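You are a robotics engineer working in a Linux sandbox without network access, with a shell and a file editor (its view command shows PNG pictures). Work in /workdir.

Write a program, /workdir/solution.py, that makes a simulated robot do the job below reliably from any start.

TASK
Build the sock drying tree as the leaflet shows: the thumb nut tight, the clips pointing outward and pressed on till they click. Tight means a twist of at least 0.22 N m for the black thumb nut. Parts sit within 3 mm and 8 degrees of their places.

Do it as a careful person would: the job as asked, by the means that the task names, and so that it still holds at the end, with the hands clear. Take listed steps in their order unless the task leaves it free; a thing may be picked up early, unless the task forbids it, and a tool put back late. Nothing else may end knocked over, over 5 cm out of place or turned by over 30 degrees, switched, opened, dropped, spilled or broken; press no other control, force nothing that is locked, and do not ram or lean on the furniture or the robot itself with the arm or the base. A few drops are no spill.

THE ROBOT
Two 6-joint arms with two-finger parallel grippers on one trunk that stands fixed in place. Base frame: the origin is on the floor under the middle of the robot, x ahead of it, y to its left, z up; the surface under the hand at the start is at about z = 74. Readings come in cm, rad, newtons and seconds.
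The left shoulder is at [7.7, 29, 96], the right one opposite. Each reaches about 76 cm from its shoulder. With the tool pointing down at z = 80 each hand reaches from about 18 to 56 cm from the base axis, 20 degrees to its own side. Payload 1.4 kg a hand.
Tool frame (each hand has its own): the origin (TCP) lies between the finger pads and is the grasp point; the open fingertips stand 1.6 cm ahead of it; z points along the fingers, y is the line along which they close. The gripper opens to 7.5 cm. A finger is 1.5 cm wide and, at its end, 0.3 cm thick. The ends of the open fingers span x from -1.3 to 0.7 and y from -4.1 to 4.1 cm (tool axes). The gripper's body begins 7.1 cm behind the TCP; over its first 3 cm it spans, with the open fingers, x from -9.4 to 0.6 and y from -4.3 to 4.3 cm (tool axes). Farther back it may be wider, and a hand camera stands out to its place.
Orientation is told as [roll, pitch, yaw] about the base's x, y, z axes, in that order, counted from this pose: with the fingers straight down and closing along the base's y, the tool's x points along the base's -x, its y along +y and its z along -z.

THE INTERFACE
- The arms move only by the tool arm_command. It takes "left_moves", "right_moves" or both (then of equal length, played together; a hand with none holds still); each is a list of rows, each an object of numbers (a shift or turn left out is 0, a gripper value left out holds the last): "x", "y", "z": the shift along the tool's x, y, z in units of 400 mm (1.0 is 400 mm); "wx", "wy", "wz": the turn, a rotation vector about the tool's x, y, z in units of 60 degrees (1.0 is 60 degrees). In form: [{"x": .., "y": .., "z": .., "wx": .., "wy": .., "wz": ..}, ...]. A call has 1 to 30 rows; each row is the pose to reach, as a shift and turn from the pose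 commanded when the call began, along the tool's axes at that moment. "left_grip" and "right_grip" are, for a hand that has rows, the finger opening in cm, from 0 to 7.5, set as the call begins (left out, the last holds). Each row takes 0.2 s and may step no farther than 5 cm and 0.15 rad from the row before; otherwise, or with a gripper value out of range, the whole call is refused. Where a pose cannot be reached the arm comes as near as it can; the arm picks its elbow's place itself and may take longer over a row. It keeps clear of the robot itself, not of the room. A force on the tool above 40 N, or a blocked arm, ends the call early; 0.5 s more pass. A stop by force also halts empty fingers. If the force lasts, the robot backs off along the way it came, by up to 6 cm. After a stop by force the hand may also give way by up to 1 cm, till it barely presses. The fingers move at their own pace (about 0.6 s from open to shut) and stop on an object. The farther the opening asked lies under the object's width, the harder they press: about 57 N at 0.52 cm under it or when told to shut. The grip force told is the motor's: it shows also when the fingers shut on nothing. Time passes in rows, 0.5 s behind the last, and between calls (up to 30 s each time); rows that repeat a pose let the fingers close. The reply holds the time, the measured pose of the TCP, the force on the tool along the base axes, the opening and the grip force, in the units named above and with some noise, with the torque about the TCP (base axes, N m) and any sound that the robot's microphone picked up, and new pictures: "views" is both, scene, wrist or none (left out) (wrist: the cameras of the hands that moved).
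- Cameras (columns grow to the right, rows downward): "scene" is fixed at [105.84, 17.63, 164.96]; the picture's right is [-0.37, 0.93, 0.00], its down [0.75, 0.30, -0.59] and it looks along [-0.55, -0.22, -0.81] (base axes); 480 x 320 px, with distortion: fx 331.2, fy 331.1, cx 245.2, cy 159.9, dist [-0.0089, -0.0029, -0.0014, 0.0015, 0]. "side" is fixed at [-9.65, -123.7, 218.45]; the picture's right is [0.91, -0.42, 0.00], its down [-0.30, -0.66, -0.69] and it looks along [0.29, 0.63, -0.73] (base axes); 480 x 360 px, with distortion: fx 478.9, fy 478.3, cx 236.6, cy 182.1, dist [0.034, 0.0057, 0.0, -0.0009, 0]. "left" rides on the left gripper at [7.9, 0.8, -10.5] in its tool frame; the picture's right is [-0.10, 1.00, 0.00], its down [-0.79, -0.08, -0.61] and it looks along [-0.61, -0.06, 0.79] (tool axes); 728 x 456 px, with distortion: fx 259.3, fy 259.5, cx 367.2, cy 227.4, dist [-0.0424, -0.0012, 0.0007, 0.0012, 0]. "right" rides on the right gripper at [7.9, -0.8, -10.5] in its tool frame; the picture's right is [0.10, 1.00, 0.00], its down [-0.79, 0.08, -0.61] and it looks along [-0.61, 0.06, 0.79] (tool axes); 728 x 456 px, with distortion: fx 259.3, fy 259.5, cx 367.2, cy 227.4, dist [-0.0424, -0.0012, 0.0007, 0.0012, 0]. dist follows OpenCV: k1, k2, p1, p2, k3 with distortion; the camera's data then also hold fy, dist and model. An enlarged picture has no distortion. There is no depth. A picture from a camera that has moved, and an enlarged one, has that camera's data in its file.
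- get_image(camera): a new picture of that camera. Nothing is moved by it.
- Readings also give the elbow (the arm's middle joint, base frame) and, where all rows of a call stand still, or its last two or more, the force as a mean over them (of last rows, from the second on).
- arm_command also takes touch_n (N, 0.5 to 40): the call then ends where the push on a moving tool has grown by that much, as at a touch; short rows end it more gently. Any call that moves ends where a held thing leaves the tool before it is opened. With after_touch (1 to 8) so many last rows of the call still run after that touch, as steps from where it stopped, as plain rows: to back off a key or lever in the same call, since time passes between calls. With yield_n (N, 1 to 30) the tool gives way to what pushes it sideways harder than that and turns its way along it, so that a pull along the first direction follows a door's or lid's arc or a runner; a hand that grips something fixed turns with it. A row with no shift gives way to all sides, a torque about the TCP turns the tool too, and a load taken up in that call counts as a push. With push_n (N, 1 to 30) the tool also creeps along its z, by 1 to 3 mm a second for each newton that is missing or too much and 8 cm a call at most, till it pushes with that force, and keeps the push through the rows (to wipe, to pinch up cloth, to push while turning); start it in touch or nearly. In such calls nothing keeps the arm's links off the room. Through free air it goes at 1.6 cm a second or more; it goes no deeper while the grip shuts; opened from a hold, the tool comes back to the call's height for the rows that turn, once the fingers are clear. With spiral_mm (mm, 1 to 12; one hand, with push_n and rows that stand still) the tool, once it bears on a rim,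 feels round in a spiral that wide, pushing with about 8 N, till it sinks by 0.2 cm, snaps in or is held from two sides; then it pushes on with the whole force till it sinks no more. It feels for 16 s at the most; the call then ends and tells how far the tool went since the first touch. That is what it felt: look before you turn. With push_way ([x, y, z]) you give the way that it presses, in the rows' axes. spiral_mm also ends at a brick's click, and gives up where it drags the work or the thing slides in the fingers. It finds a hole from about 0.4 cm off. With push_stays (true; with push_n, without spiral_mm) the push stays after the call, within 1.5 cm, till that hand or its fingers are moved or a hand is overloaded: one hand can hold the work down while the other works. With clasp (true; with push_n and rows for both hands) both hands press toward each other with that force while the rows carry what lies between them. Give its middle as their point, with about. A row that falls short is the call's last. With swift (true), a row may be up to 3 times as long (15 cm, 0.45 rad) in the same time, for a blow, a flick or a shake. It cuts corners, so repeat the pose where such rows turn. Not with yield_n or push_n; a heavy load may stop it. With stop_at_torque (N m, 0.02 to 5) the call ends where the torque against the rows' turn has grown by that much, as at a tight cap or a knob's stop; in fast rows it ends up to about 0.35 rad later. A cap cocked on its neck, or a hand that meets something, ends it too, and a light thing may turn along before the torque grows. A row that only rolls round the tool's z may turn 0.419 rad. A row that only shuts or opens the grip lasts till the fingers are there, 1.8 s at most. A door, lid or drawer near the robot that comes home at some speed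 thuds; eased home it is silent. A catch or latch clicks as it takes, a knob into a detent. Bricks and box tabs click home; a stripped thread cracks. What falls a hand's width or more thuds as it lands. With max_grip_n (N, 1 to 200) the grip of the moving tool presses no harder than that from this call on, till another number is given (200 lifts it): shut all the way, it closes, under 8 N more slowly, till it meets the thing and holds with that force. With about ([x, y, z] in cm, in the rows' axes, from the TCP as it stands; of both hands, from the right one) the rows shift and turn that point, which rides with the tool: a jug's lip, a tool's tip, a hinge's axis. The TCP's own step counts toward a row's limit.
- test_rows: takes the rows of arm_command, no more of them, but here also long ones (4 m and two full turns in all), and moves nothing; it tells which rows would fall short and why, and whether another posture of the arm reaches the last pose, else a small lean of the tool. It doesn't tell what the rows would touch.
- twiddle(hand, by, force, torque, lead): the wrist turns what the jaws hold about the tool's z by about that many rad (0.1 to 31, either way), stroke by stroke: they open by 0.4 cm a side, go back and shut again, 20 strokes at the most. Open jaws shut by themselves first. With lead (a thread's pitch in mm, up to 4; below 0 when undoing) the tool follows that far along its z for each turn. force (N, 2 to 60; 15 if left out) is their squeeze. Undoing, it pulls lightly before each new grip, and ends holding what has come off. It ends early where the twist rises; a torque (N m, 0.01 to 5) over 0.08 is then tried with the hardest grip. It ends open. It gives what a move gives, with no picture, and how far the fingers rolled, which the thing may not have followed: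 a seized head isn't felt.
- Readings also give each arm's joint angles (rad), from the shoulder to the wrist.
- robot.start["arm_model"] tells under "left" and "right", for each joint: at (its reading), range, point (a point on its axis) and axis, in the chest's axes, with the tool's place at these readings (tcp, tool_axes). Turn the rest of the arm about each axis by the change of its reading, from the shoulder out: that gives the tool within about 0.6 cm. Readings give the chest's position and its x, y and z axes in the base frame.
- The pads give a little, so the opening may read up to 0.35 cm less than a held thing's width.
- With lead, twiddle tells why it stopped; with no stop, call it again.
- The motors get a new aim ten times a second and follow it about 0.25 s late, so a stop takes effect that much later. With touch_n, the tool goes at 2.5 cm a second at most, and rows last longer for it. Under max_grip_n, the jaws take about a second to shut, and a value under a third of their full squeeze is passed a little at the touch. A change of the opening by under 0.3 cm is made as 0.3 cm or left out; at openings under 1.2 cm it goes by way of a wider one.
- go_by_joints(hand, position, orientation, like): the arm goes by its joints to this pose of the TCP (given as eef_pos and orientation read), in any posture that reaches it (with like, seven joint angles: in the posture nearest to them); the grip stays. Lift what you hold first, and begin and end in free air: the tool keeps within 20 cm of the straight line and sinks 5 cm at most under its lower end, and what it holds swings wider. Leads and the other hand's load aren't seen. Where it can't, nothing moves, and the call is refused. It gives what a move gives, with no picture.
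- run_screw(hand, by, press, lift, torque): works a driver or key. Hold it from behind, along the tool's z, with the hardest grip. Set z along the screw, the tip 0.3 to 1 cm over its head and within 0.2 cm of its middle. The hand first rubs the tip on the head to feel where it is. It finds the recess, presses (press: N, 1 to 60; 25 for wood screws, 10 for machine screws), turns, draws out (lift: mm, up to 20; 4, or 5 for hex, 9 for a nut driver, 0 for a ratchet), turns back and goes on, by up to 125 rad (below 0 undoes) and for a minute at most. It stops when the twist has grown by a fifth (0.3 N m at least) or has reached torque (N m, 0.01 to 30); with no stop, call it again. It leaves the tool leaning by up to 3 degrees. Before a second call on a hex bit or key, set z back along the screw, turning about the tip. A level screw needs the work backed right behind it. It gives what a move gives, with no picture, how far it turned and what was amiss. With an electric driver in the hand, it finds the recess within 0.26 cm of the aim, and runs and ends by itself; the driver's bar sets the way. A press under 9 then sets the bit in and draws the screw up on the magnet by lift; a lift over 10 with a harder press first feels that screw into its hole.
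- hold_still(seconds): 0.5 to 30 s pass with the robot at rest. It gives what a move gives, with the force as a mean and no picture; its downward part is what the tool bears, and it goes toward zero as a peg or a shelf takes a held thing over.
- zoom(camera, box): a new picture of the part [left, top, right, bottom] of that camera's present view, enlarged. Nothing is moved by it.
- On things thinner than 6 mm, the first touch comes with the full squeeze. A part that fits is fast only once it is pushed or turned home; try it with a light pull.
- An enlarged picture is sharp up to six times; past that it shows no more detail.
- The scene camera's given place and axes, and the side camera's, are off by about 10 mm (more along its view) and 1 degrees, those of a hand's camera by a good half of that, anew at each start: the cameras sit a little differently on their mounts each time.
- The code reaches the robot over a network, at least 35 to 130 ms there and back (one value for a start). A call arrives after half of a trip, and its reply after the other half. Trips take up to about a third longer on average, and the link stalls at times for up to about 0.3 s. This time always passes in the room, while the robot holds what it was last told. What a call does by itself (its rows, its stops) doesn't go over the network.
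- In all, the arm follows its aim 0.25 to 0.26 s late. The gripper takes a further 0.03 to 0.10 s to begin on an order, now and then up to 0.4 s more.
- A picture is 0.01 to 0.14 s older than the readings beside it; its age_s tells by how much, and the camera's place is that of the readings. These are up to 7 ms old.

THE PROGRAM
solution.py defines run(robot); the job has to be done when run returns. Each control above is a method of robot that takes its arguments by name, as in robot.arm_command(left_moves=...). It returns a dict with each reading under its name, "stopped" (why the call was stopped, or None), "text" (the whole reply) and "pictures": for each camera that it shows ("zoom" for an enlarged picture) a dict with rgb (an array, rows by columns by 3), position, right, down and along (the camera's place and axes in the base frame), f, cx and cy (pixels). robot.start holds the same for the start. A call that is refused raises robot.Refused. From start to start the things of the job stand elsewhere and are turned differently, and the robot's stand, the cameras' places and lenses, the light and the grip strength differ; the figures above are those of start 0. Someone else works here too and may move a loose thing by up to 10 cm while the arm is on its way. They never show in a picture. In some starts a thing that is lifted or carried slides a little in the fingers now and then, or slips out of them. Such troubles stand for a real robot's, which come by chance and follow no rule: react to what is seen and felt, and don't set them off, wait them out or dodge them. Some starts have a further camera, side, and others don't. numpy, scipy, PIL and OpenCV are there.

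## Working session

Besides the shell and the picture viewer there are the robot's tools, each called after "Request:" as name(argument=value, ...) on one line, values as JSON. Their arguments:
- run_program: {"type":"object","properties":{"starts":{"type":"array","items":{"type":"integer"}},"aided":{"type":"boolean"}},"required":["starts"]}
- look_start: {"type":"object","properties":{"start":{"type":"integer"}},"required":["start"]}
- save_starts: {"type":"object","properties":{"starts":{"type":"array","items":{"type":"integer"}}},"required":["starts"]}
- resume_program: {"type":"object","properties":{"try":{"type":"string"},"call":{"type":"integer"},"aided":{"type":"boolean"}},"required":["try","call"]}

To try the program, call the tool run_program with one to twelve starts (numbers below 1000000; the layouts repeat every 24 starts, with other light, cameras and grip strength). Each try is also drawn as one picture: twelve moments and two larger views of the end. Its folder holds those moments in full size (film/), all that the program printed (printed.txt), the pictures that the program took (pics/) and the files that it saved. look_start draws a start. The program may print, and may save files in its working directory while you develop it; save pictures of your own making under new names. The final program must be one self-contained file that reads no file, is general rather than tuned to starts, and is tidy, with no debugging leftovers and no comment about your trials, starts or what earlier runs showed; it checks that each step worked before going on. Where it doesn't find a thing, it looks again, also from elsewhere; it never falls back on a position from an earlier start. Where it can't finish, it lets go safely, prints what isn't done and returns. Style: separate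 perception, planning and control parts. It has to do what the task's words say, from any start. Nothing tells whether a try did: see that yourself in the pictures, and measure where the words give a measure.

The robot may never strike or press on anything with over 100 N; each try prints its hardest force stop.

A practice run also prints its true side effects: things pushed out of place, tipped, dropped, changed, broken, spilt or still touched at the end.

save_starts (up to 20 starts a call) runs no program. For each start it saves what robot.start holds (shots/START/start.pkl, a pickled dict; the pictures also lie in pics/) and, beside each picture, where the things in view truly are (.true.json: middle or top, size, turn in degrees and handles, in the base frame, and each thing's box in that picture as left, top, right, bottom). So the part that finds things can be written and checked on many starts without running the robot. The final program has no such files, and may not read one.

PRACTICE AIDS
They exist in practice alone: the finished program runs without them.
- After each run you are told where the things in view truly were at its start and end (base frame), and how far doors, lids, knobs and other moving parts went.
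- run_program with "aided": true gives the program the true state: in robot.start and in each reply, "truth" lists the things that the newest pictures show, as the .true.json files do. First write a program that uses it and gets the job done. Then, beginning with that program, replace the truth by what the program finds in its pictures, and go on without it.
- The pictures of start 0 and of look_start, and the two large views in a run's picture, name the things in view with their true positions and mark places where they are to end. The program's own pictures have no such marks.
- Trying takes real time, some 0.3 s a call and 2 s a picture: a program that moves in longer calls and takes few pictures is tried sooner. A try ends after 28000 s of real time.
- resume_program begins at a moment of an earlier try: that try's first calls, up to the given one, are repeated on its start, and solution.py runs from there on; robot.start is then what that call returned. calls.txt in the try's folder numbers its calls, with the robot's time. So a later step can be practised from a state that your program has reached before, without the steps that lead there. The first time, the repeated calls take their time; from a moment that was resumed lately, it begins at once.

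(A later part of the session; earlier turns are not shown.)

Request:
run_program(starts=[1,2,3,4,5,7,9,10,11,12,20,22])

```text
start 1: the program ran to its end; ended at 2018 s after 1011 calls; force stops 0; side effects: tree hub is still touched; picture: runs/024_start1/film.png
truly, at the start (base frame, cm): drying tree stand middle [43.7, -12.9, 83.1], turned 180.0 degrees; drip collar middle [54.6, -48.6, 75.5], turned -83.0 degrees; yellow hub middle [33.4, 31.2, 76.1], turned -84.0 degrees; green arm middle [45.2, 39.3, 74.7], turned 83.0 degrees; green arm middle [43.0, 2.0, 74.7], turned -68.0 degrees; green arm middle [71.4, 32.0, 74.7], turned -70.0 degrees; green arm middle [36.2, 12.7, 74.7], turned 27.0 degrees; green arm middle [56.5, -7.3, 74.7], turned -94.0 degrees; green arm middle [51.9, 23.7, 74.7], turned -102.0 degrees; blue clamp collar middle [52.1, 5.8, 75.2], turned 151.0 degrees; orange sock clip middle [27.0, -14.3, 74.6], turned 68.0 degrees; orange sock clip middle [53.1, -30.2, 74.6], turned 103.0 degrees; orange sock clip middle [28.1, -39.1, 74.6], turned 170.0 degrees; orange sock clip middle [60.4, -25.4, 74.6], turned 51.0 degrees; orange sock clip middle [41.0, -56.3, 74.6], turned 1.0 degrees; orange sock clip middle [31.1, -28.4, 74.6], turned -3.0 degrees
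truly, at the end (base frame, cm): drying tree stand middle [35.4, -2.0, 83.1], turned 179.0 degrees; drip collar middle [35.4, -2.1, 77.3], turned -52.0 degrees; yellow hub middle [35.2, -1.8, 92.1], turned -133.0 degrees; green arm middle [45.2, 39.3, 74.7], turned 83.0 degrees; green arm middle [41.5, 21.6, 74.7], turned 21.0 degrees; green arm middle [71.4, 32.0, 74.7], turned -70.0 degrees; green arm middle [36.2, 12.7, 74.7], turned 27.0 degrees; green arm middle [56.5, -7.3, 74.7], turned -94.0 degrees; green arm middle [51.9, 23.7, 74.7], turned -102.0 degrees; blue clamp collar middle [52.1, 5.8, 75.2], turned 151.0 degrees; orange sock clip middle [42.6, -32.4, 74.6], turned -19.0 degrees; orange sock clip middle [53.1, -30.2, 74.6], turned 103.0 degrees; orange sock clip middle [28.1, -39.1, 74.6], turned 170.0 degrees; orange sock clip middle [60.4, -25.4, 74.6], turned 51.0 degrees; orange sock clip middle [41.0, -56.3, 74.6], turned 1.0 degrees; orange sock clip middle [31.1, -28.4, 74.6], turned -3.0 degrees
Trying again: the hub doesn't go on.
Trying again: the hub doesn't go on.
Trying again: the hub doesn't go on.
Trying again: the hub doesn't go on.
Trying again: the hub doesn't go on.
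Trying again: the hub doesn't go on.
Trying again: the hub doesn't go on.
Trying again: the hub doesn't go on.
Trying again: the hub doesn't go on.

start 2: the program ran to its end; ended at 1147 s after 627 calls; force stops 0; side effects: tree lock is still touched; picture: runs/024_start2/film.png
truly, at the start (base frame, cm): drying tree stand middle [40.2, -13.6, 83.1], turned 72.0 degrees; drip collar middle [47.9, -61.7, 75.5], turned -93.0 degrees; yellow hub middle [33.1, 31.6, 76.1], turned -132.0 degrees; green arm middle [36.6, 17.3, 74.7], turned 24.0 degrees; green arm middle [36.8, 4.0, 74.7], turned -67.0 degrees; green arm middle [27.0, 9.9, 74.7], turned 90.0 degrees; green arm middle [46.0, 23.8, 74.7], turned 91.0 degrees; green arm middle [47.7, 8.2, 74.7], turned 45.0 degrees; green arm middle [56.0, 26.1, 74.7], turned 84.0 degrees; blue clamp collar middle [55.9, -19.7, 75.2], turned -102.0 degrees; orange sock clip middle [23.8, -3.1, 74.6], turned -95.0 degrees; orange sock clip middle [57.1, -40.1, 74.6], turned -168.0 degrees; orange sock clip middle [38.6, -28.2, 74.6], turned -12.0 degrees; orange sock clip middle [23.6, -21.2, 74.6], turned -61.0 degrees; orange sock clip middle [31.0, -31.3, 74.6], turned 65.0 degrees; orange sock clip middle [25.3, -37.7, 74.6], turned 162.0 degrees
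truly, at the end (base frame, cm): drying tree stand middle [36.1, -3.5, 83.1], turned 75.0 degrees; drip collar middle [36.1, -3.6, 77.3], turned 12.0 degrees; yellow hub middle [36.1, -3.5, 88.1], turned -161.0 degrees; green arm middle [30.3, -5.6, 87.3], turned -161.0 degrees; green arm middle [40.7, -7.6, 87.3], turned -41.0 degrees; green arm middle [31.4, 0.4, 87.3], turned 140.0 degrees; green arm middle [37.1, 2.5, 87.3], turned 80.0 degrees; green arm middle [35.0, -9.6, 87.3], turned -99.0 degrees; green arm middle [41.9, -1.5, 87.3], turned 19.0 degrees; blue clamp collar middle [54.1, -20.5, 78.2], turned -99.0 degrees; orange sock clip middle [23.6, 24.3, 74.6], turned -59.0 degrees; orange sock clip middle [57.1, -40.1, 74.6], turned -168.0 degrees; orange sock clip middle [38.6, -28.2, 74.6], turned -12.0 degrees; orange sock clip middle [23.6, -21.2, 74.6], turned -61.0 degrees; orange sock clip middle [31.0, -31.3, 74.6], turned 65.0 degrees; orange sock clip middle [25.3, -37.7, 74.6], turned 162.0 degrees
Trying again: the arm is not where it was seen.
Trying again: the arm doesn't show in the left hand.
Trying again: the clamp collar doesn't show in the right hand.
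Trying again: the clamp collar doesn't show in the right hand.
Trying again: the clamp collar doesn't show in the right hand.
Trying again: the clamp collar doesn't show in the right hand.
Trying again: the clamp collar doesn't show in the right hand.
Trying again: the clamp collar doesn't show in the right hand.
Trying again: the clamp collar doesn't show in the right hand.

start 3: the program ran to its end; ended at 726 s after 379 calls; force stops 0; side effects: none; picture: runs/024_start3/film.png
truly, at the start (base frame, cm): drying tree stand middle [36.0, -6.5, 83.1], turned -102.0 degrees; drip collar middle [24.2, -47.2, 75.5], turned -178.0 degrees; yellow hub middle [26.0, 38.3, 76.1], turned -41.0 degrees; green arm middle [20.5, -3.0, 74.7], turned -44.0 degrees; green arm middle [25.9, 15.4, 74.7], turned 71.0 degrees; green arm middle [51.8, 7.7, 74.7], turned -85.0 degrees; green arm middle [43.4, 21.8, 74.7], turned -114.0 degrees; green arm middle [49.8, 27.5, 74.7], turned -89.0 degrees; green arm middle [58.5, 32.5, 74.7], turned -110.0 degrees; blue clamp collar middle [43.0, 33.5, 75.2], turned 99.0 degrees; orange sock clip middle [18.9, 6.8, 74.6], turned 50.0 degrees; orange sock clip middle [32.2, 10.9, 74.6], turned 81.0 degrees; orange sock clip middle [33.4, -31.0, 74.6], turned -14.0 degrees; orange sock clip middle [37.8, 8.6, 74.6], turned 154.0 degrees; orange sock clip middle [38.6, -22.9, 74.6], turned -76.0 degrees; orange sock clip middle [57.0, -35.7, 74.6], turned -179.0 degrees
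truly, at the end (base frame, cm): drying tree stand middle [35.2, -1.7, 83.1], turned -100.0 degrees; drip collar middle [35.2, -1.7, 77.3], turned -165.0 degrees; yellow hub middle [35.2, -1.7, 88.1], turned 138.0 degrees; green arm middle [25.6, 25.3, 74.7], turned 4.0 degrees; green arm middle [26.0, 15.4, 74.7], turned 70.0 degrees; green arm middle [51.8, 7.7, 74.7], turned -85.0 degrees; green arm middle [43.4, 21.8, 74.7], turned -114.0 degrees; green arm middle [49.8, 27.5, 74.7], turned -89.0 degrees; green arm middle [58.5, 32.5, 74.7], turned -110.0 degrees; blue clamp collar middle [43.0, 33.5, 75.2], turned 99.0 degrees; orange sock clip middle [21.2, 52.0, 74.6], turned 123.0 degrees; orange sock clip middle [49.3, -27.3, 74.6], turned 4.0 degrees; orange sock clip middle [33.4, -31.0, 74.6], turned -14.0 degrees; orange sock clip middle [34.4, 17.5, 74.6], turned 135.0 degrees; orange sock clip middle [38.6, -22.9, 74.6], turned -76.0 degrees; orange sock clip middle [57.0, -35.7, 74.6], turned -179.0 degrees
Trying again: the clip is not where it was seen.
Trying again: the clip doesn't show in the left hand.
Trying again: the hub doesn't go on.
Trying again: the stand is not where it was seen.
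Trying again: the right hand found no free way.
Trying again: the right hand found no free way.
Trying again: the right hand found no free way.
Trying again: the right hand found no free way.
Trying again: the right hand found no free way.

start 4: the program ran to its end; ended at 444 s after 375 calls; force stops 0; side effects: none; picture: runs/024_start4/film.png
truly, at the start (base frame, cm): drying tree stand middle [39.2, -1.3, 83.1], turned -90.0 degrees; drip collar middle [24.5, -45.2, 75.5], turned -142.0 degrees; yellow hub middle [31.5, 41.1, 76.1], turned 14.0 degrees; green arm middle [24.4, 0.2, 74.7], turned 137.0 degrees; green arm middle [30.0, 16.4, 74.7], turned 102.0 degrees; green arm middle [20.6, 28.2, 74.7], turned 97.0 degrees; green arm middle [37.7, 17.8, 74.7], turned 50.0 degrees; green arm middle [68.9, 28.0, 74.7], turned 10.0 degrees; green arm middle [50.2, 21.4, 74.7], turned 145.0 degrees; blue clamp collar middle [49.8, 43.9, 75.2], turned 143.0 degrees; orange sock clip middle [54.8, -12.6, 74.6], turned 77.0 degrees; orange sock clip middle [22.5, -19.1, 74.6], turned -40.0 degrees; orange sock clip middle [46.7, -38.1, 74.6], turned 152.0 degrees; orange sock clip middle [37.2, 9.6, 74.6], turned 168.0 degrees; orange sock clip middle [56.2, -1.5, 74.6], turned 81.0 degrees; orange sock clip middle [48.8, -14.8, 74.6], turned 168.0 degrees
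truly, at the end (base frame, cm): drying tree stand middle [39.2, -1.3, 83.1], turned -90.0 degrees; drip collar middle [24.5, -45.2, 75.5], turned -142.0 degrees; yellow hub middle [31.5, 41.1, 76.1], turned 14.0 degrees; green arm middle [24.4, 0.2, 74.7], turned 137.0 degrees; green arm middle [30.0, 16.4, 74.7], turned 102.0 degrees; green arm middle [20.6, 28.2, 74.7], turned 97.0 degrees; green arm middle [37.7, 17.8, 74.7], turned 50.0 degrees; green arm middle [68.9, 28.0, 74.7], turned 10.0 degrees; green arm middle [50.2, 21.4, 74.7], turned 145.0 degrees; blue clamp collar middle [49.8, 43.9, 75.2], turned 143.0 degrees; orange sock clip middle [54.8, -12.6, 74.6], turned 77.0 degrees; orange sock clip middle [22.5, -19.1, 74.6], turned -40.0 degrees; orange sock clip middle [46.7, -38.1, 74.6], turned 152.0 degrees; orange sock clip middle [37.2, 9.6, 74.6], turned 168.0 degrees; orange sock clip middle [56.2, -1.5, 74.6], turned 81.0 degrees; orange sock clip middle [48.8, -14.8, 74.6], turned 168.0 degrees
Trying again: no stand is to be seen.
Trying again: no stand is to be seen.
Trying again: no stand is to be seen.
Trying again: no stand is to be seen.
Trying again: no stand is to be seen.
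Trying again: no stand is to be seen.
Trying again: no stand is to be seen.
Trying again: no stand is to be seen.
Trying again: no stand is to be seen.

start 5: the program ran to its end; ended at 1831 s after 856 calls; force stops 0; side effects: tree arm4 is still touched; picture: runs/024_start5/film.png
truly, at the start (base frame, cm): drying tree stand middle [50.0, -17.0, 83.1], turned -90.0 degrees; drip collar middle [56.6, -62.4, 75.5], turned -5.0 degrees; yellow hub middle [39.1, 9.6, 76.1], turned -128.0 degrees; green arm middle [36.3, -24.8, 74.7], turned -101.0 degrees; green arm middle [33.4, -7.3, 74.7], turned -69.0 degrees; green arm middle [65.9, 15.8, 74.7], turned 19.0 degrees; green arm middle [53.3, 3.0, 74.7], turned -102.0 degrees; green arm middle [62.7, -2.1, 74.7], turned 50.0 degrees; green arm middle [63.5, -23.3, 74.7], turned -87.0 degrees; blue clamp collar middle [53.8, 13.9, 75.2], turned -173.0 degrees; orange sock clip middle [43.9, -31.9, 74.6], turned 100.0 degrees; orange sock clip middle [55.8, -32.2, 74.6], turned -157.0 degrees; orange sock clip middle [46.4, -51.1, 74.6], turned -14.0 degrees; orange sock clip middle [66.8, -38.9, 74.6], turned -91.0 degrees; orange sock clip middle [34.5, -40.3, 74.6], turned 101.0 degrees; orange sock clip middle [48.0, -43.2, 74.6], turned 91.0 degrees
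truly, at the end (base frame, cm): drying tree stand middle [36.0, -3.6, 83.1], turned -91.0 degrees; drip collar middle [36.0, -3.6, 77.3], turned 77.0 degrees; yellow hub middle [36.0, -3.5, 88.1], turned -148.0 degrees; green arm middle [41.2, -0.3, 87.3], turned 31.0 degrees; green arm middle [41.4, -6.5, 87.3], turned -29.0 degrees; green arm middle [30.7, -6.8, 87.3], turned -148.0 degrees; green arm middle [36.3, -9.7, 87.3], turned -87.0 degrees; green arm middle [35.8, 2.7, 87.3], turned 91.0 degrees; green arm middle [63.5, -23.3, 74.7], turned -87.0 degrees; blue clamp collar middle [53.8, 13.9, 75.2], turned -173.0 degrees; orange sock clip middle [43.9, -31.9, 74.6], turned 100.0 degrees; orange sock clip middle [55.8, -32.2, 74.6], turned -157.0 degrees; orange sock clip middle [46.4, -51.1, 74.6], turned -14.0 degrees; orange sock clip middle [66.8, -38.9, 74.6], turned -91.0 degrees; orange sock clip middle [34.5, -40.3, 74.6], turned 101.0 degrees; orange sock clip middle [48.0, -43.2, 74.6], turned 91.0 degrees
Trying again: the hub doesn't go on.
Trying again: the hub doesn't go on.
Trying again: the arm doesn't show in the right hand.
Trying again: the arm doesn't show in the right hand.
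Trying again: the arm doesn't show in the right hand.
Trying again: the arm doesn't show in the right hand.
Trying again: the arm doesn't show in the right hand.
Trying again: the arm doesn't show in the right hand.
Trying again: the arm doesn't show in the right hand.

start 7: the program ran to its end; ended at 2568 s after 1144 calls; force stops 0; side effects: tree peg5 on the floor; tree hub is still touched; picture: runs/024_start7/film.png
truly, at the start (base frame, cm): drying tree stand middle [50.0, -2.0, 83.1], turned -90.0 degrees; drip collar middle [58.0, -35.3, 75.5], turned -67.0 degrees; yellow hub middle [37.7, 43.6, 76.1], turned -55.0 degrees; green arm middle [36.3, 16.2, 74.7], turned 138.0 degrees; green arm middle [61.0, 22.8, 74.7], turned -62.0 degrees; green arm middle [44.4, 18.5, 74.7], turned 81.0 degrees; green arm middle [38.1, 4.0, 74.7], turned 104.0 degrees; green arm middle [57.8, 12.2, 74.7], turned 141.0 degrees; green arm middle [56.4, 43.9, 74.7], turned 179.0 degrees; blue clamp collar middle [55.6, 32.9, 75.2], turned 118.0 degrees; orange sock clip middle [40.3, -29.5, 74.6], turned -51.0 degrees; orange sock clip middle [45.7, -15.3, 74.6], turned 99.0 degrees; orange sock clip middle [35.9, -10.9, 74.6], turned 149.0 degrees; orange sock clip middle [43.9, -36.5, 74.6], turned 154.0 degrees; orange sock clip middle [70.4, -24.7, 74.6], turned 47.0 degrees; orange sock clip middle [36.8, -17.2, 74.6], turned -148.0 degrees
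truly, at the end (base frame, cm): drying tree stand middle [36.6, -4.0, 83.1], turned -104.0 degrees; drip collar middle [36.6, -4.1, 77.3], turned -34.0 degrees; yellow hub middle [36.6, -4.0, 92.0], turned -131.0 degrees; green arm middle [36.3, 16.2, 74.7], turned 138.0 degrees; green arm middle [61.0, 22.8, 74.7], turned -62.0 degrees; green arm middle [44.4, 18.5, 74.7], turned 81.0 degrees; green arm middle [54.9, -21.9, 74.7], turned -1.0 degrees; green arm middle [57.8, 12.2, 74.7], turned 141.0 degrees; green arm middle [56.4, 43.9, 74.7], turned 179.0 degrees; blue clamp collar middle [55.6, 32.9, 75.2], turned 118.0 degrees; orange sock clip middle [40.3, -29.5, 74.6], turned -51.0 degrees; orange sock clip middle [30.5, -33.1, 74.6], turned 18.0 degrees; orange sock clip middle [42.2, -45.4, 74.6], turned -122.0 degrees; orange sock clip middle [48.4, -41.1, 74.6], turned 160.0 degrees; orange sock clip middle [70.4, -24.7, 74.6], turned 47.0 degrees; orange sock clip middle [35.7, -40.1, 0.6], turned 8.0 degrees
Trying again: the hub doesn't go on.
Trying again: the hub doesn't go on.
Trying again: the hub doesn't go on.
Trying again: the hub doesn't go on.
Trying again: the hub doesn't go on.
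Trying again: the hub doesn't go on.
Trying again: the hub doesn't go on.
Trying again: the hub doesn't go on.
Trying again: the hub doesn't go on.

start 9: the program ran to its end; ended at 1811 s after 1019 calls; force stops 0; side effects: none; picture: runs/024_start9/film.png
truly, at the start (base frame, cm): drying tree stand middle [42.7, -8.5, 83.1], turned 87.0 degrees; drip collar middle [52.3, -52.4, 75.5], turned 113.0 degrees; yellow hub middle [30.5, 22.3, 76.1], turned 122.0 degrees; green arm middle [24.8, 5.3, 74.7], turned 9.0 degrees; green arm middle [28.6, -7.2, 74.7], turned -58.0 degrees; green arm middle [37.2, 6.5, 74.7], turned 99.0 degrees; green arm middle [41.9, 6.2, 74.7], turned -93.0 degrees; green arm middle [56.0, 6.1, 74.7], turned 170.0 degrees; green arm middle [57.4, 14.4, 74.7], turned -130.0 degrees; blue clamp collar middle [56.1, 26.5, 75.2], turned 67.0 degrees; orange sock clip middle [45.9, -32.7, 74.6], turned 76.0 degrees; orange sock clip middle [33.6, -42.9, 74.6], turned 115.0 degrees; orange sock clip middle [42.4, -21.9, 74.6], turned -100.0 degrees; orange sock clip middle [60.8, -40.8, 74.6], turned -8.0 degrees; orange sock clip middle [21.8, -43.3, 74.6], turned -69.0 degrees; orange sock clip middle [54.5, -22.1, 74.6], turned 137.0 degrees
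truly, at the end (base frame, cm): drying tree stand middle [36.1, -1.2, 83.1], turned 87.0 degrees; drip collar middle [36.1, -1.2, 77.3], turned -145.0 degrees; yellow hub middle [36.1, -1.2, 88.1], turned 89.0 degrees; green arm middle [41.5, 1.9, 87.3], turned 32.0 degrees; green arm middle [30.6, -4.1, 87.3], turned -153.0 degrees; green arm middle [41.4, -4.4, 87.3], turned -32.0 degrees; green arm middle [35.9, -7.4, 87.3], turned -93.0 degrees; green arm middle [30.9, 2.0, 87.3], turned 149.0 degrees; green arm middle [36.4, 5.0, 87.3], turned 87.0 degrees; blue clamp collar middle [36.1, -1.1, 89.2], turned 29.0 degrees; orange sock clip middle [46.8, -7.8, 87.7], turned -32.0 degrees; orange sock clip middle [24.9, -6.9, 87.7], turned -153.0 degrees; orange sock clip middle [35.6, -13.8, 87.7], turned -93.0 degrees; orange sock clip middle [60.8, -40.8, 74.6], turned -8.0 degrees; orange sock clip middle [63.8, -4.5, 74.6], turned -110.0 degrees; orange sock clip middle [25.4, 5.3, 87.7], turned 149.0 degrees
Trying again: the clip is not where it was seen.
Trying again: the clip is not where it was seen.
Trying again: the clip is not where it was seen.
Trying again: the fingers did not close well on the clip.
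Trying again: the fingers did not close well on the clip.
Trying again: the clip did not click.
Trying again: no hand can bring the clip to its place.
Trying again: no hand can bring the clip to its place.
Trying again: no hand can bring the clip to its place.

start 10: the program ran to its end; ended at 2450 s after 1348 calls; force stops 0; side effects: tree peg1 is still touched; picture: runs/024_start10/film.png
truly, at the start (base frame, cm): drying tree stand middle [29.4, -16.8, 83.1], turned -91.0 degrees; drip collar middle [48.7, -66.0, 75.5], turned 151.0 degrees; yellow hub middle [38.6, 24.8, 76.1], turned -161.0 degrees; green arm middle [28.5, -0.9, 74.7], turned 63.0 degrees; green arm middle [51.4, 16.6, 74.7], turned 63.0 degrees; green arm middle [37.8, 9.7, 74.7], turned -163.0 degrees; green arm middle [55.3, -21.2, 74.7], turned -127.0 degrees; green arm middle [38.3, -0.5, 74.7], turned 61.0 degrees; green arm middle [56.6, -10.3, 74.7], turned 118.0 degrees; blue clamp collar middle [43.0, -14.9, 75.2], turned -2.0 degrees; orange sock clip middle [31.2, -47.4, 74.6], turned -102.0 degrees; orange sock clip middle [65.0, -49.7, 74.6], turned 43.0 degrees; orange sock clip middle [27.4, -61.5, 74.6], turned -129.0 degrees; orange sock clip middle [41.7, -26.4, 74.6], turned 123.0 degrees; orange sock clip middle [39.3, -36.7, 74.6], turned -132.0 degrees; orange sock clip middle [47.2, -26.4, 74.6], turned -84.0 degrees
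truly, at the end (base frame, cm): drying tree stand middle [35.4, -3.0, 83.1], turned -89.0 degrees; drip collar middle [35.5, -3.0, 77.3], turned -138.0 degrees; yellow hub middle [35.4, -3.0, 88.1], turned 149.0 degrees; green arm middle [35.5, 3.2, 87.3], turned 89.0 degrees; green arm middle [35.4, -9.1, 87.3], turned -90.0 degrees; green arm middle [30.1, 0.1, 87.3], turned 151.0 degrees; green arm middle [30.0, -5.9, 87.3], turned -152.0 degrees; green arm middle [40.8, 0.0, 87.3], turned 29.0 degrees; green arm middle [40.7, -6.0, 87.3], turned -30.0 degrees; blue clamp collar middle [35.3, -2.9, 89.2], turned 58.0 degrees; orange sock clip middle [24.5, 3.2, 87.7], turned 151.0 degrees; orange sock clip middle [36.0, 8.3, 88.6], turned 89.0 degrees; orange sock clip middle [46.4, 3.1, 87.7], turned 29.0 degrees; orange sock clip middle [35.3, -15.5, 87.8], turned -90.0 degrees; orange sock clip middle [24.4, -9.0, 87.7], turned -151.0 degrees; orange sock clip middle [46.3, -9.2, 87.7], turned -30.0 degrees
Trying again: the clamp collar doesn't show in the right hand.
Trying again: the clip is not where it was seen.
Trying again: the clip doesn't go all the way down.
Trying again: the clip did not click.
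Trying again: the clip did not click.
Trying again: the clip did not click.
Trying again: the clip did not click.
Trying again: the clip did not click.
Trying again: the clip did not click.

start 11: the program ran to its end; ended at 1917 s after 1017 calls; force stops 0; side effects: none; picture: runs/024_start11/film.png
truly, at the start (base frame, cm): drying tree stand middle [52.7, -1.9, 83.1], turned 77.0 degrees; drip collar middle [48.7, -42.1, 75.5], turned -119.0 degrees; yellow hub middle [29.1, 39.3, 76.1], turned 160.0 degrees; green arm middle [46.7, 19.3, 74.7], turned -106.0 degrees; green arm middle [44.2, 39.3, 74.7], turned -86.0 degrees; green arm middle [34.4, -6.5, 74.7], turned -167.0 degrees; green arm middle [33.6, 0.6, 74.7], turned -1.0 degrees; green arm middle [47.2, 10.6, 74.7], turned -179.0 degrees; green arm middle [57.1, 41.6, 74.7], turned -160.0 degrees; blue clamp collar middle [55.3, 27.0, 75.2], turned 150.0 degrees; orange sock clip middle [54.6, -25.0, 74.6], turned 92.0 degrees; orange sock clip middle [40.4, -27.2, 74.6], turned -84.0 degrees; orange sock clip middle [26.6, -14.5, 74.6], turned -104.0 degrees; orange sock clip middle [51.4, -18.2, 74.6], turned 1.0 degrees; orange sock clip middle [34.8, -16.3, 74.6], turned 47.0 degrees; orange sock clip middle [71.7, -31.3, 74.6], turned 146.0 degrees
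truly, at the end (base frame, cm): drying tree stand middle [35.5, -2.5, 83.1], turned 74.0 degrees; drip collar middle [35.5, -2.6, 77.3], turned -139.0 degrees; yellow hub middle [35.5, -2.5, 88.1], turned 73.0 degrees; green arm middle [33.9, -8.4, 87.3], turned -105.0 degrees; green arm middle [37.3, 3.4, 87.3], turned 73.0 degrees; green arm middle [29.5, -3.7, 87.3], turned -169.0 degrees; green arm middle [39.8, -6.9, 87.3], turned -46.0 degrees; green arm middle [31.3, 2.0, 87.3], turned 133.0 degrees; green arm middle [41.5, -1.0, 87.3], turned 14.0 degrees; blue clamp collar middle [35.6, -2.5, 89.2], turned 102.0 degrees; orange sock clip middle [47.7, 0.5, 87.7], turned 14.0 degrees; orange sock clip middle [32.2, -14.6, 87.7], turned -105.0 degrees; orange sock clip middle [23.2, -5.0, 87.7], turned -169.0 degrees; orange sock clip middle [26.9, 6.7, 87.7], turned 134.0 degrees; orange sock clip middle [44.2, -11.4, 87.7], turned -46.0 degrees; orange sock clip middle [39.2, 9.5, 87.7], turned 73.0 degrees
Trying again: the clip is not where it was seen.
The sock drying tree is built.

start 12: the program ran to its end; ended at 2246 s after 1069 calls; force stops 0; side effects: tree hub is still touched; picture: runs/024_start12/film.png
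truly, at the start (base frame, cm): drying tree stand middle [52.3, -28.8, 83.1], turned -21.0 degrees; drip collar middle [45.6, -61.0, 75.5], turned -162.0 degrees; yellow hub middle [35.2, 21.3, 76.1], turned -177.0 degrees; green arm middle [25.2, 12.5, 74.7], turned -99.0 degrees; green arm middle [43.2, 7.4, 74.7], turned -86.0 degrees; green arm middle [33.0, 1.9, 74.7], turned -101.0 degrees; green arm middle [54.7, -4.2, 74.7], turned 12.0 degrees; green arm middle [57.3, 23.0, 74.7], turned 53.0 degrees; green arm middle [49.5, -12.8, 74.7], turned 165.0 degrees; blue clamp collar middle [56.0, 8.5, 75.2], turned 101.0 degrees; orange sock clip middle [37.4, -30.8, 74.6], turned -107.0 degrees; orange sock clip middle [38.5, -6.4, 74.6], turned 52.0 degrees; orange sock clip middle [38.8, -44.5, 74.6], turned 171.0 degrees; orange sock clip middle [28.1, -31.5, 74.6], turned 54.0 degrees; orange sock clip middle [35.3, -14.7, 74.6], turned -127.0 degrees; orange sock clip middle [45.2, -47.4, 74.6], turned 67.0 degrees
truly, at the end (base frame, cm): drying tree stand middle [34.8, -3.5, 83.1], turned -29.0 degrees; drip collar middle [34.8, -3.5, 77.3], turned -115.0 degrees; yellow hub middle [34.8, -3.4, 91.9], turned 164.0 degrees; green arm middle [25.2, 12.5, 74.7], turned -99.0 degrees; green arm middle [50.8, 29.4, 74.7], turned 20.0 degrees; green arm middle [35.8, 35.5, 74.7], turned 19.0 degrees; green arm middle [26.5, -54.0, 74.7], turned -80.0 degrees; green arm middle [57.3, 23.0, 74.7], turned 53.0 degrees; green arm middle [38.1, -39.0, 74.7], turned 180.0 degrees; blue clamp collar middle [56.0, 8.5, 75.2], turned 101.0 degrees; orange sock clip middle [37.4, -30.8, 74.6], turned -107.0 degrees; orange sock clip middle [26.4, -42.1, 74.6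], turned -40.0 degrees; orange sock clip middle [38.8, -44.5, 74.6], turned 171.0 degrees; orange sock clip middle [28.1, -31.5, 74.6], turned 54.0 degrees; orange sock clip middle [53.5, -45.1, 74.6], turned -100.0 degrees; orange sock clip middle [45.2, -47.4, 74.6], turned 67.0 degrees
Trying again: the hub doesn't go all the way down.
Trying again: the hub doesn't go on.
Trying again: the hub doesn't go on.
Trying again: the hub doesn't go on.
Trying again: the hub doesn't go on.
Trying again: the hub doesn't go on.
Trying again: the hub doesn't go on.
Trying again: the hub doesn't go on.
Trying again: the hub doesn't go on.

start 20: the program ran to its end; ended at 1046 s after 569 calls; force stops 0; side effects: tree hub is still touched; picture: runs/024_start20/film.png
truly, at the start (base frame, cm): drying tree stand middle [53.6, -6.5, 83.1], turned -7.0 degrees; drip collar middle [56.3, -32.9, 75.5], turned 87.0 degrees; yellow hub middle [39.2, 34.0, 76.1], turned -110.0 degrees; green arm middle [58.5, 9.1, 74.7], turned 123.0 degrees; green arm middle [33.9, 14.2, 74.7], turned 46.0 degrees; green arm middle [43.2, 15.8, 74.7], turned -114.0 degrees; green arm middle [39.7, 3.4, 74.7], turned 73.0 degrees; green arm middle [53.8, 28.1, 74.7], turned -137.0 degrees; green arm middle [71.8, 22.6, 74.7], turned 137.0 degrees; blue clamp collar middle [52.7, 38.0, 75.2], turned 6.0 degrees; orange sock clip middle [34.6, -43.8, 74.6], turned -12.0 degrees; orange sock clip middle [39.7, -31.8, 74.6], turned 26.0 degrees; orange sock clip middle [36.7, -15.0, 74.6], turned 27.0 degrees; orange sock clip middle [37.7, -24.4, 74.6], turned -59.0 degrees; orange sock clip middle [74.5, -33.7, 74.6], turned 140.0 degrees; orange sock clip middle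 [51.7, -20.8, 74.6], turned 109.0 degrees
truly, at the end (base frame, cm): drying tree stand middle [35.7, -2.4, 83.1], turned -18.0 degrees; drip collar middle [35.6, -2.4, 77.3], turned 166.0 degrees; yellow hub middle [25.5, 43.3, 98.2], turned -76.0 degrees; green arm middle [58.5, 9.1, 74.7], turned 123.0 degrees; green arm middle [33.9, 14.2, 74.7], turned 46.0 degrees; green arm middle [43.2, 15.8, 74.7], turned -114.0 degrees; green arm middle [46.6, -41.5, 74.7], turned -39.0 degrees; green arm middle [53.8, 28.1, 74.7], turned -137.0 degrees; green arm middle [71.8, 22.6, 74.7], turned 137.0 degrees; blue clamp collar middle [52.7, 38.0, 75.2], turned 6.0 degrees; orange sock clip middle [34.6, -43.8, 74.6], turned -12.0 degrees; orange sock clip middle [39.7, -31.8, 74.6], turned 26.0 degrees; orange sock clip middle [28.5, -32.7, 74.6], turned -39.0 degrees; orange sock clip middle [37.7, -24.4, 74.6], turned -59.0 degrees; orange sock clip middle [74.5, -33.7, 74.6], turned 140.0 degrees; orange sock clip middle [51.7, -20.8, 74.6], turned 109.0 degrees
Trying again: the fingers did not close well on the drip collar.
Trying again: the fingers did not close well on the drip collar.
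Trying again: the drip collar doesn't go all the way down.
Trying again: the drip collar doesn't go all the way down.
Trying again: the drip collar doesn't go all the way down.
Trying again: the drip collar doesn't go all the way down.
Trying again: the fingers did not close well on the hub.
Trying again: the hub is not where it was seen.
Trying again: no hub is to be seen.

start 22: the program ran to its end; ended at 479 s after 416 calls; force stops 0; side effects: none; picture: runs/024_start22/film.png
truly, at the start (base frame, cm): drying tree stand middle [41.6, 0.2, 83.1], turned -161.0 degrees; drip collar middle [54.8, -48.3, 75.5], turned 69.0 degrees; yellow hub middle [37.1, 46.7, 76.1], turned 74.0 degrees; green arm middle [52.2, 29.2, 74.7], turned 174.0 degrees; green arm middle [28.7, -1.2, 74.7], turned -91.0 degrees; green arm middle [57.4, 18.4, 74.7], turned 115.0 degrees; green arm middle [59.4, 6.2, 74.7], turned -138.0 degrees; green arm middle [71.7, 32.8, 74.7], turned 87.0 degrees; green arm middle [43.1, 16.9, 74.7], turned 148.0 degrees; blue clamp collar middle [52.6, 44.3, 75.2], turned -70.0 degrees; orange sock clip middle [58.4, -9.9, 74.6], turned 1.0 degrees; orange sock clip middle [40.0, -17.4, 74.6], turned -157.0 degrees; orange sock clip middle [27.5, -39.1, 74.6], turned -127.0 degrees; orange sock clip middle [37.4, -44.0, 74.6], turned 134.0 degrees; orange sock clip middle [47.2, -26.0, 74.6], turned 113.0 degrees; orange sock clip middle [30.3, -17.7, 74.6], turned -156.0 degrees
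truly, at the end (base frame, cm): drying tree stand middle [41.6, 0.2, 83.1], turned -161.0 degrees; drip collar middle [54.8, -48.3, 75.5], turned 69.0 degrees; yellow hub middle [37.1, 46.7, 76.1], turned 74.0 degrees; green arm middle [52.2, 29.2, 74.7], turned 174.0 degrees; green arm middle [28.7, -1.2, 74.7], turned -91.0 degrees; green arm middle [57.4, 18.4, 74.7], turned 115.0 degrees; green arm middle [59.4, 6.2, 74.7], turned -138.0 degrees; green arm middle [71.7, 32.8, 74.7], turned 87.0 degrees; green arm middle [43.1, 16.9, 74.7], turned 148.0 degrees; blue clamp collar middle [52.6, 44.3, 75.2], turned -70.0 degrees; orange sock clip middle [58.4, -9.9, 74.6], turned 1.0 degrees; orange sock clip middle [40.0, -17.4, 74.6], turned -157.0 degrees; orange sock clip middle [27.5, -39.1, 74.6], turned -127.0 degrees; orange sock clip middle [37.4, -44.0, 74.6], turned 134.0 degrees; orange sock clip middle [47.2, -26.0, 74.6], turned 113.0 degrees; orange sock clip middle [30.3, -17.7, 74.6], turned -156.0 degrees
Trying again: no stand is to be seen.
Trying again: no stand is to be seen.
Trying again: no stand is to be seen.
Trying again: no stand is to be seen.
Trying again: no stand is to be seen.
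Trying again: no stand is to be seen.
Trying again: no stand is to be seen.
Trying again: no stand is to be seen.
Trying again: no stand is to be seen.
```

```bash
cd /workdir && for s in 1 2 3 5 7 9 10 11 12 20; do echo "== $s"; grep -E " hex |## hexagon|thing stand" runs/024_start$s/dbg/log.txt | cut -c1-150 | head -6; done; cat dev/refit.py
```

```text
== 1
  95 ## thing stand [ 43.53 -13.26  73.94] yaw 0.5 tilt 0.0 2 
 195 hex 114 best 58 [8.  5.6 3.2 5.2 7.  3.4 2.9 3.1 3.3 5.5 6.2 6.2 5.8 5.4 5.4 5.4 5.3 6.  6.2 8. ]
 198 hex 116 best 58 [9.4 6.8 4.6 4.7 4.1 3.9 3.7 4.5 4.6 5.6 6.  5.7 4.2 6.  8.2 3.9 4.4 4.5 6.1 9.7]
 201 hex 118 best 59 [8.5 5.2 4.3 3.7 3.3 3.6 3.2 3.6 4.  4.5 4.9 4.6 3.8 5.5 8.  4.4 5.8 5.  5.9 8.2]
 201 ## hexagon 58 [25.9 17.6 12.1 13.6 14.4 10.9  9.8 11.1 12.  15.5 17.1 16.6 13.8 17.  21.5 13.8 15.6 15.5 18.2 26. ]
1011 ## thing stand [35.26 -2.51 74.  ] yaw 58.0 tilt 0.4 189 mounted
== 2
  96 ## thing stand [ 40.05 -13.79  73.99] yaw 0.3 tilt 0.0 2 
 227 hex 127 best 13 [ 4.3  5.9  7.8 10.4 16.5 12.8 11.7 12.2  8.   7.1  6.   4.5  4.4  4.2  4.5  4.2  4.5  4.1  4.2  4.3]
 230 hex 129 best 14 [ 3.5  4.5  5.4  6.8 10.5 11.9  9.4  7.3  6.5  5.5  4.2  3.5  3.5  3.4  6.   4.2  4.1  7.5  3.8  3.7]
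 233 hex 131 best 15 [ 4.6  5.6  6.8  7.6 11.7 13.5 10.6  7.3  7.1  6.5  5.3  4.   4.   5.9  9.6  4.8  4.6  4.3  4.6  4.6]
 233 ## hexagon 13 [12.4 16.  20.  24.7 38.7 38.2 31.8 26.8 21.5 19.  15.6 11.9 11.9 13.5 20.1 13.1 13.2 15.9 12.5 12.6]
 627 ## thing stand [35.79 -3.95 74.02] yaw 13.0 tilt 0.2 27 mounted
== 3
  86 ## thing stand [35.78 -7.57 73.98] yaw 0.3 tilt 0.1 1 
 208 hex 115 best 15 [ 4.2  6.   7.3  8.5 11.5 15.9 11.5 14.6 10.1  8.3  7.6  6.   4.2  4.3  4.1  4.   4.4  4.   4.4  3.9]
 211 hex 117 best 17 [ 2.8  3.8  5.2  5.4  6.2 10.3 11.1  7.7  6.1  5.3  4.7  3.6  2.9  2.9  5.2  3.1  3.2  4.5  3.3  2.7]
 214 hex 119 best 17 [ 3.1  5.   6.1  6.9  7.5 10.4 11.3  8.5  7.   7.1  6.3  4.6  2.7  3.   5.   6.   3.3  7.8  6.3  3.4]
 214 ## hexagon 15 [10.1 14.8 18.7 20.8 25.1 36.5 33.9 30.9 23.1 20.8 18.7 14.2  9.8 10.1 14.2 13.1 10.9 16.3 14.  10. ]
 379 ## thing stand [35.39 -3.34 74.01] yaw 15.0 tilt 0.3 41 mounted
== 5
  93 ## thing stand [ 49.27 -16.53  73.98] yaw 0.3 tilt 0.0 3 
 192 hex 117 best 30 [ 4.5  5.1  5.3  4.7  5.3  3.4  5.   6.3  6.6  9.2 11.2  9.8  7.5  4.4  3.9  3.7  4.   4.3  4.1  4. ]
 195 hex 119 best 31 [ 5.8  6.3  5.5  5.1  4.4  4.2  4.1  4.2  5.   8.1 11.6 10.1  5.7  4.4  5.7  6.9  3.2  3.9  3.1  4.5]
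 198 hex 121 best 31 [7.3 7.6 7.3 6.2 5.8 5.7 5.1 5.6 5.6 6.8 9.5 9.4 6.3 4.1 3.5 4.  3.8 8.5 5.  5.2]
 198 ## hexagon 31 [17.6 19.  18.1 15.9 15.5 13.3 14.3 16.2 17.1 24.2 32.2 29.2 19.5 12.9 13.1 14.6 10.9 16.7 12.2 13.7]
 856 ## thing stand [35.06 -3.05 74.03] yaw 31.0 tilt 0.1 75 mounted
== 7
 102 ## thing stand [49.06 -0.94 74.  ] yaw 2.2 tilt 0.0 2 
 230 hex 135 best 20 [ 4.7  5.2  5.7  7.   9.6 10.8 11.1 12.9  7.9  6.   5.3  4.4  3.6  3.9  3.8  4.1  3.8  4.1  3.7  3.8]
 233 hex 137 best 18 [ 3.2  4.7  5.9  6.3  7.3 11.3 13.  10.2  6.3  5.7  4.6  3.2  2.7  4.3  7.2  3.4  3.3  4.8  2.6  2.8]
 236 hex 139 best 18 [3.4 4.5 4.4 4.6 5.3 8.5 9.4 7.2 5.4 4.8 4.  3.7 3.5 4.6 7.2 3.5 3.8 3.4 3.1 3.1]
 236 ## hexagon 20 [11.4 14.4 16.1 17.9 22.2 30.6 33.5 30.3 19.6 16.5 13.8 11.3  9.8 12.8 18.3 11.  10.9 12.2  9.4  9.8]
1144 ## thing stand [35.51 -3.27 74.03] yaw 20.0 tilt 0.3 191 mounted
== 9
  86 ## thing stand [ 42.02 -10.67  74.01] yaw 0.5 tilt 0.1 1 
 221 hex 117 best 24 [ 3.8  4.1  5.8  6.1  9.2  6.9  7.5 11.3 11.8 10.   7.8  5.1  4.   4.1  3.7  3.7  3.7  3.7  3.9  4. ]
 224 hex 119 best 24 [ 3.9  5.8  6.3  7.   7.3  7.2  6.6 10.  12.5 10.9  6.9  5.6  4.4  4.1  3.8  5.4  4.1  9.   6.5  3.8]
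 227 hex 121 best 24 [ 3.9  5.6  6.6  7.   7.2  6.4  6.2  9.2 11.9  9.8  6.9  6.1  4.8  4.   6.5  9.1  4.2  4.1  3.6  3.8]
 227 ## hexagon 24 [11.7 15.4 18.7 20.1 23.7 20.5 20.3 30.5 36.2 30.7 21.6 16.7 13.2 12.1 14.  18.2 12.  16.8 14.  11.6]
1019 ## thing stand [35.44 -2.96 74.03] yaw 24.0 tilt 0.1 23 mounted
== 10
  89 ## thing stand [ 29.79 -16.84  74.  ] yaw -0.0 tilt 0.0 2 
 248 hex 128 best 31 [ 5.7  5.8  4.3  3.5  5.8  3.3  3.1  5.1  3.9  6.5 10.3 10.2  6.7  4.5  3.6  3.6  3.6  3.8  4.5  5.1]
 251 hex 130 best 31 [ 8.6  9.4  8.6  7.4  6.7  6.6  6.2  6.5  7.8  9.  12.1 11.3  8.   5.8  6.7  5.6  5.7 10.1  6.4  6.8]
 254 hex 132 best 31 [ 6.   5.2  4.1  2.9  2.3  2.4  5.2  6.7  7.1  9.9 14.8 14.2  8.6  8.8  9.1  3.3  3.4  3.9  3.7  5.1]
 254 ## hexagon 31 [20.3 20.3 17.1 13.8 14.8 12.3 14.5 18.3 18.8 25.5 37.2 35.7 23.4 19.1 19.4 12.5 12.7 17.8 14.7 17. ]
1348 ## thing stand [35.73 -3.09 74.03] yaw 31.0 tilt 0.2 22 mounted
== 11
  97 ## thing stand [53.17 -2.68 73.98] yaw -0.2 tilt 0.1 5 
 241 hex 128 best 17 [4.1 4.2 5.1 6.9 7.5 7.6 9.5 5.2 4.6 4.  3.6 3.3 3.3 3.  3.  3.4 3.1 3.  3.2 3.6]
 244 hex 130 best 14 [5.  6.2 5.9 6.5 9.1 9.  6.2 6.2 5.5 4.2 2.9 2.6 2.9 6.2 3.  2.7 4.9 2.7 2.7 3.4]
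 247 hex 132 best 14 [ 4.3  5.5  6.4  7.8 11.4 11.9  8.5  6.7  5.5  4.7  3.2  3.6  3.4  7.5  3.7  3.6  5.5  3.2  3.6  3.3]
 247 ## hexagon 14 [13.4 16.  17.4 21.2 28.  28.6 24.2 18.1 15.6 12.9  9.7  9.5  9.6 16.6  9.6  9.7 13.5  9.   9.6 10.3]
1017 ## thing stand [35.75 -3.1  74.04] yaw 14.0 tilt 0.2 22 mounted
== 12
 102 ## thing stand [ 52.83 -28.36  74.  ] yaw 0.0 tilt 0.1 1 
 271 hex 147 best 31 [ 7.9  7.5  6.1  8.  10.9  7.8  7.7 11.1  9.  10.4 13.6 12.4  8.4  6.8  6.5  6.   5.9  6.3  7.   7.3]
 274 hex 149 best 30 [ 8.8  9.3  8.4  7.7  7.1  6.9  7.   7.8  8.5 10.9 13.8 11.9  7.6  5.9  8.8  5.1  5.4  8.2  5.3  7.2]
 277 hex 151 best 30 [ 6.8  8.6  9.3  9.1  9.1  8.8  8.7  9.2  9.7 11.6 13.8 11.2  7.5  5.7  6.3  5.6  5.7 11.1  7.5  4.7]
 277 ## hexagon 30 [23.4 25.3 23.8 24.9 27.2 23.5 23.4 28.2 27.2 33.  41.1 35.5 23.5 18.4 21.6 16.7 17.  25.6 19.7 19.3]
1069 ## thing stand [35.3  -2.96 74.01] yaw 30.0 tilt 0.2 168 mounted
== 20
 113 ## thing stand [53.49 -7.33 74.02] yaw -0.0 tilt 0.1 3 
 490 hex 257 best 42 [3.6 3.9 3.7 5.6 8.1 3.9 3.6 3.1 3.6 3.7 4.  4.6 5.9 8.1 9.8 8.  6.  5.9 5.8 4.8]
 493 hex 260 best 49 [ 5.2  5.   4.5  4.8  4.6  4.3  4.   4.2  5.   4.7  5.1  5.5  8.3 12.1 10.6  9.4  7.7 10.4  7.7  6.1]
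 496 hex 262 best 39 [ 5.6  4.3  4.5  3.8  4.2  4.   4.3  4.2  4.   4.5  4.3  5.7  7.6 10.9  9.7  6.1  5.9  8.2  8.1  7.2]
 496 ## hexagon 40 [14.5 13.2 12.7 14.3 16.9 12.2 11.9 11.6 12.6 13.  13.3 15.8 21.8 31.2 30.  23.6 19.6 24.5 21.6 18.2]
 569 ## thing stand [35.86 -3.14 74.02] yaw 40.0 tilt 0.2 61 mounted
import sys,pickle,json,glob; sys.path.insert(0,'/workdir/dev')
from sol import *
K={k.name:k for k in KINDS}
def sh(k): return K[k].shape if k in K else hand_shape(round(k,2))
def load(run,k):
    d=pickle.load(open(f'{run}/dbg/f{k:03d}.pkl','rb'))
    place,focal,centre,bend=d['lens']
    d['view']=View(dict(rgb=cv2.imdecode(d['raw'],1),f=focal[0],fy=focal[1],cx=centre[0],cy=centre[1],dist=bend),place,d['gain'])
    if 'blockers' in d: d['blockers']=[(sh(a),b) for a,b in d['blockers']]
    if 'shape' in d: d['shape']=sh(d['shape'])
    return d
if __name__=='__main__':
    from mont import mont
    run=glob.glob('/workdir/runs/'+sys.argv[1]+'*')[0]; ims=[]
    for k in map(int,sys.argv[4:]):
        d=load(run,k)
        ims.append(DEV.draw(d['view'],d['shape'],d['place'],d['blockers'],f"{k} {d['name']}") if 'shape' in d else cv2.imread(f'{run}/dbg/f{k:03d}.jpg'))
    mont(ims,int(sys.argv[2]),int(sys.argv[3]))
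```

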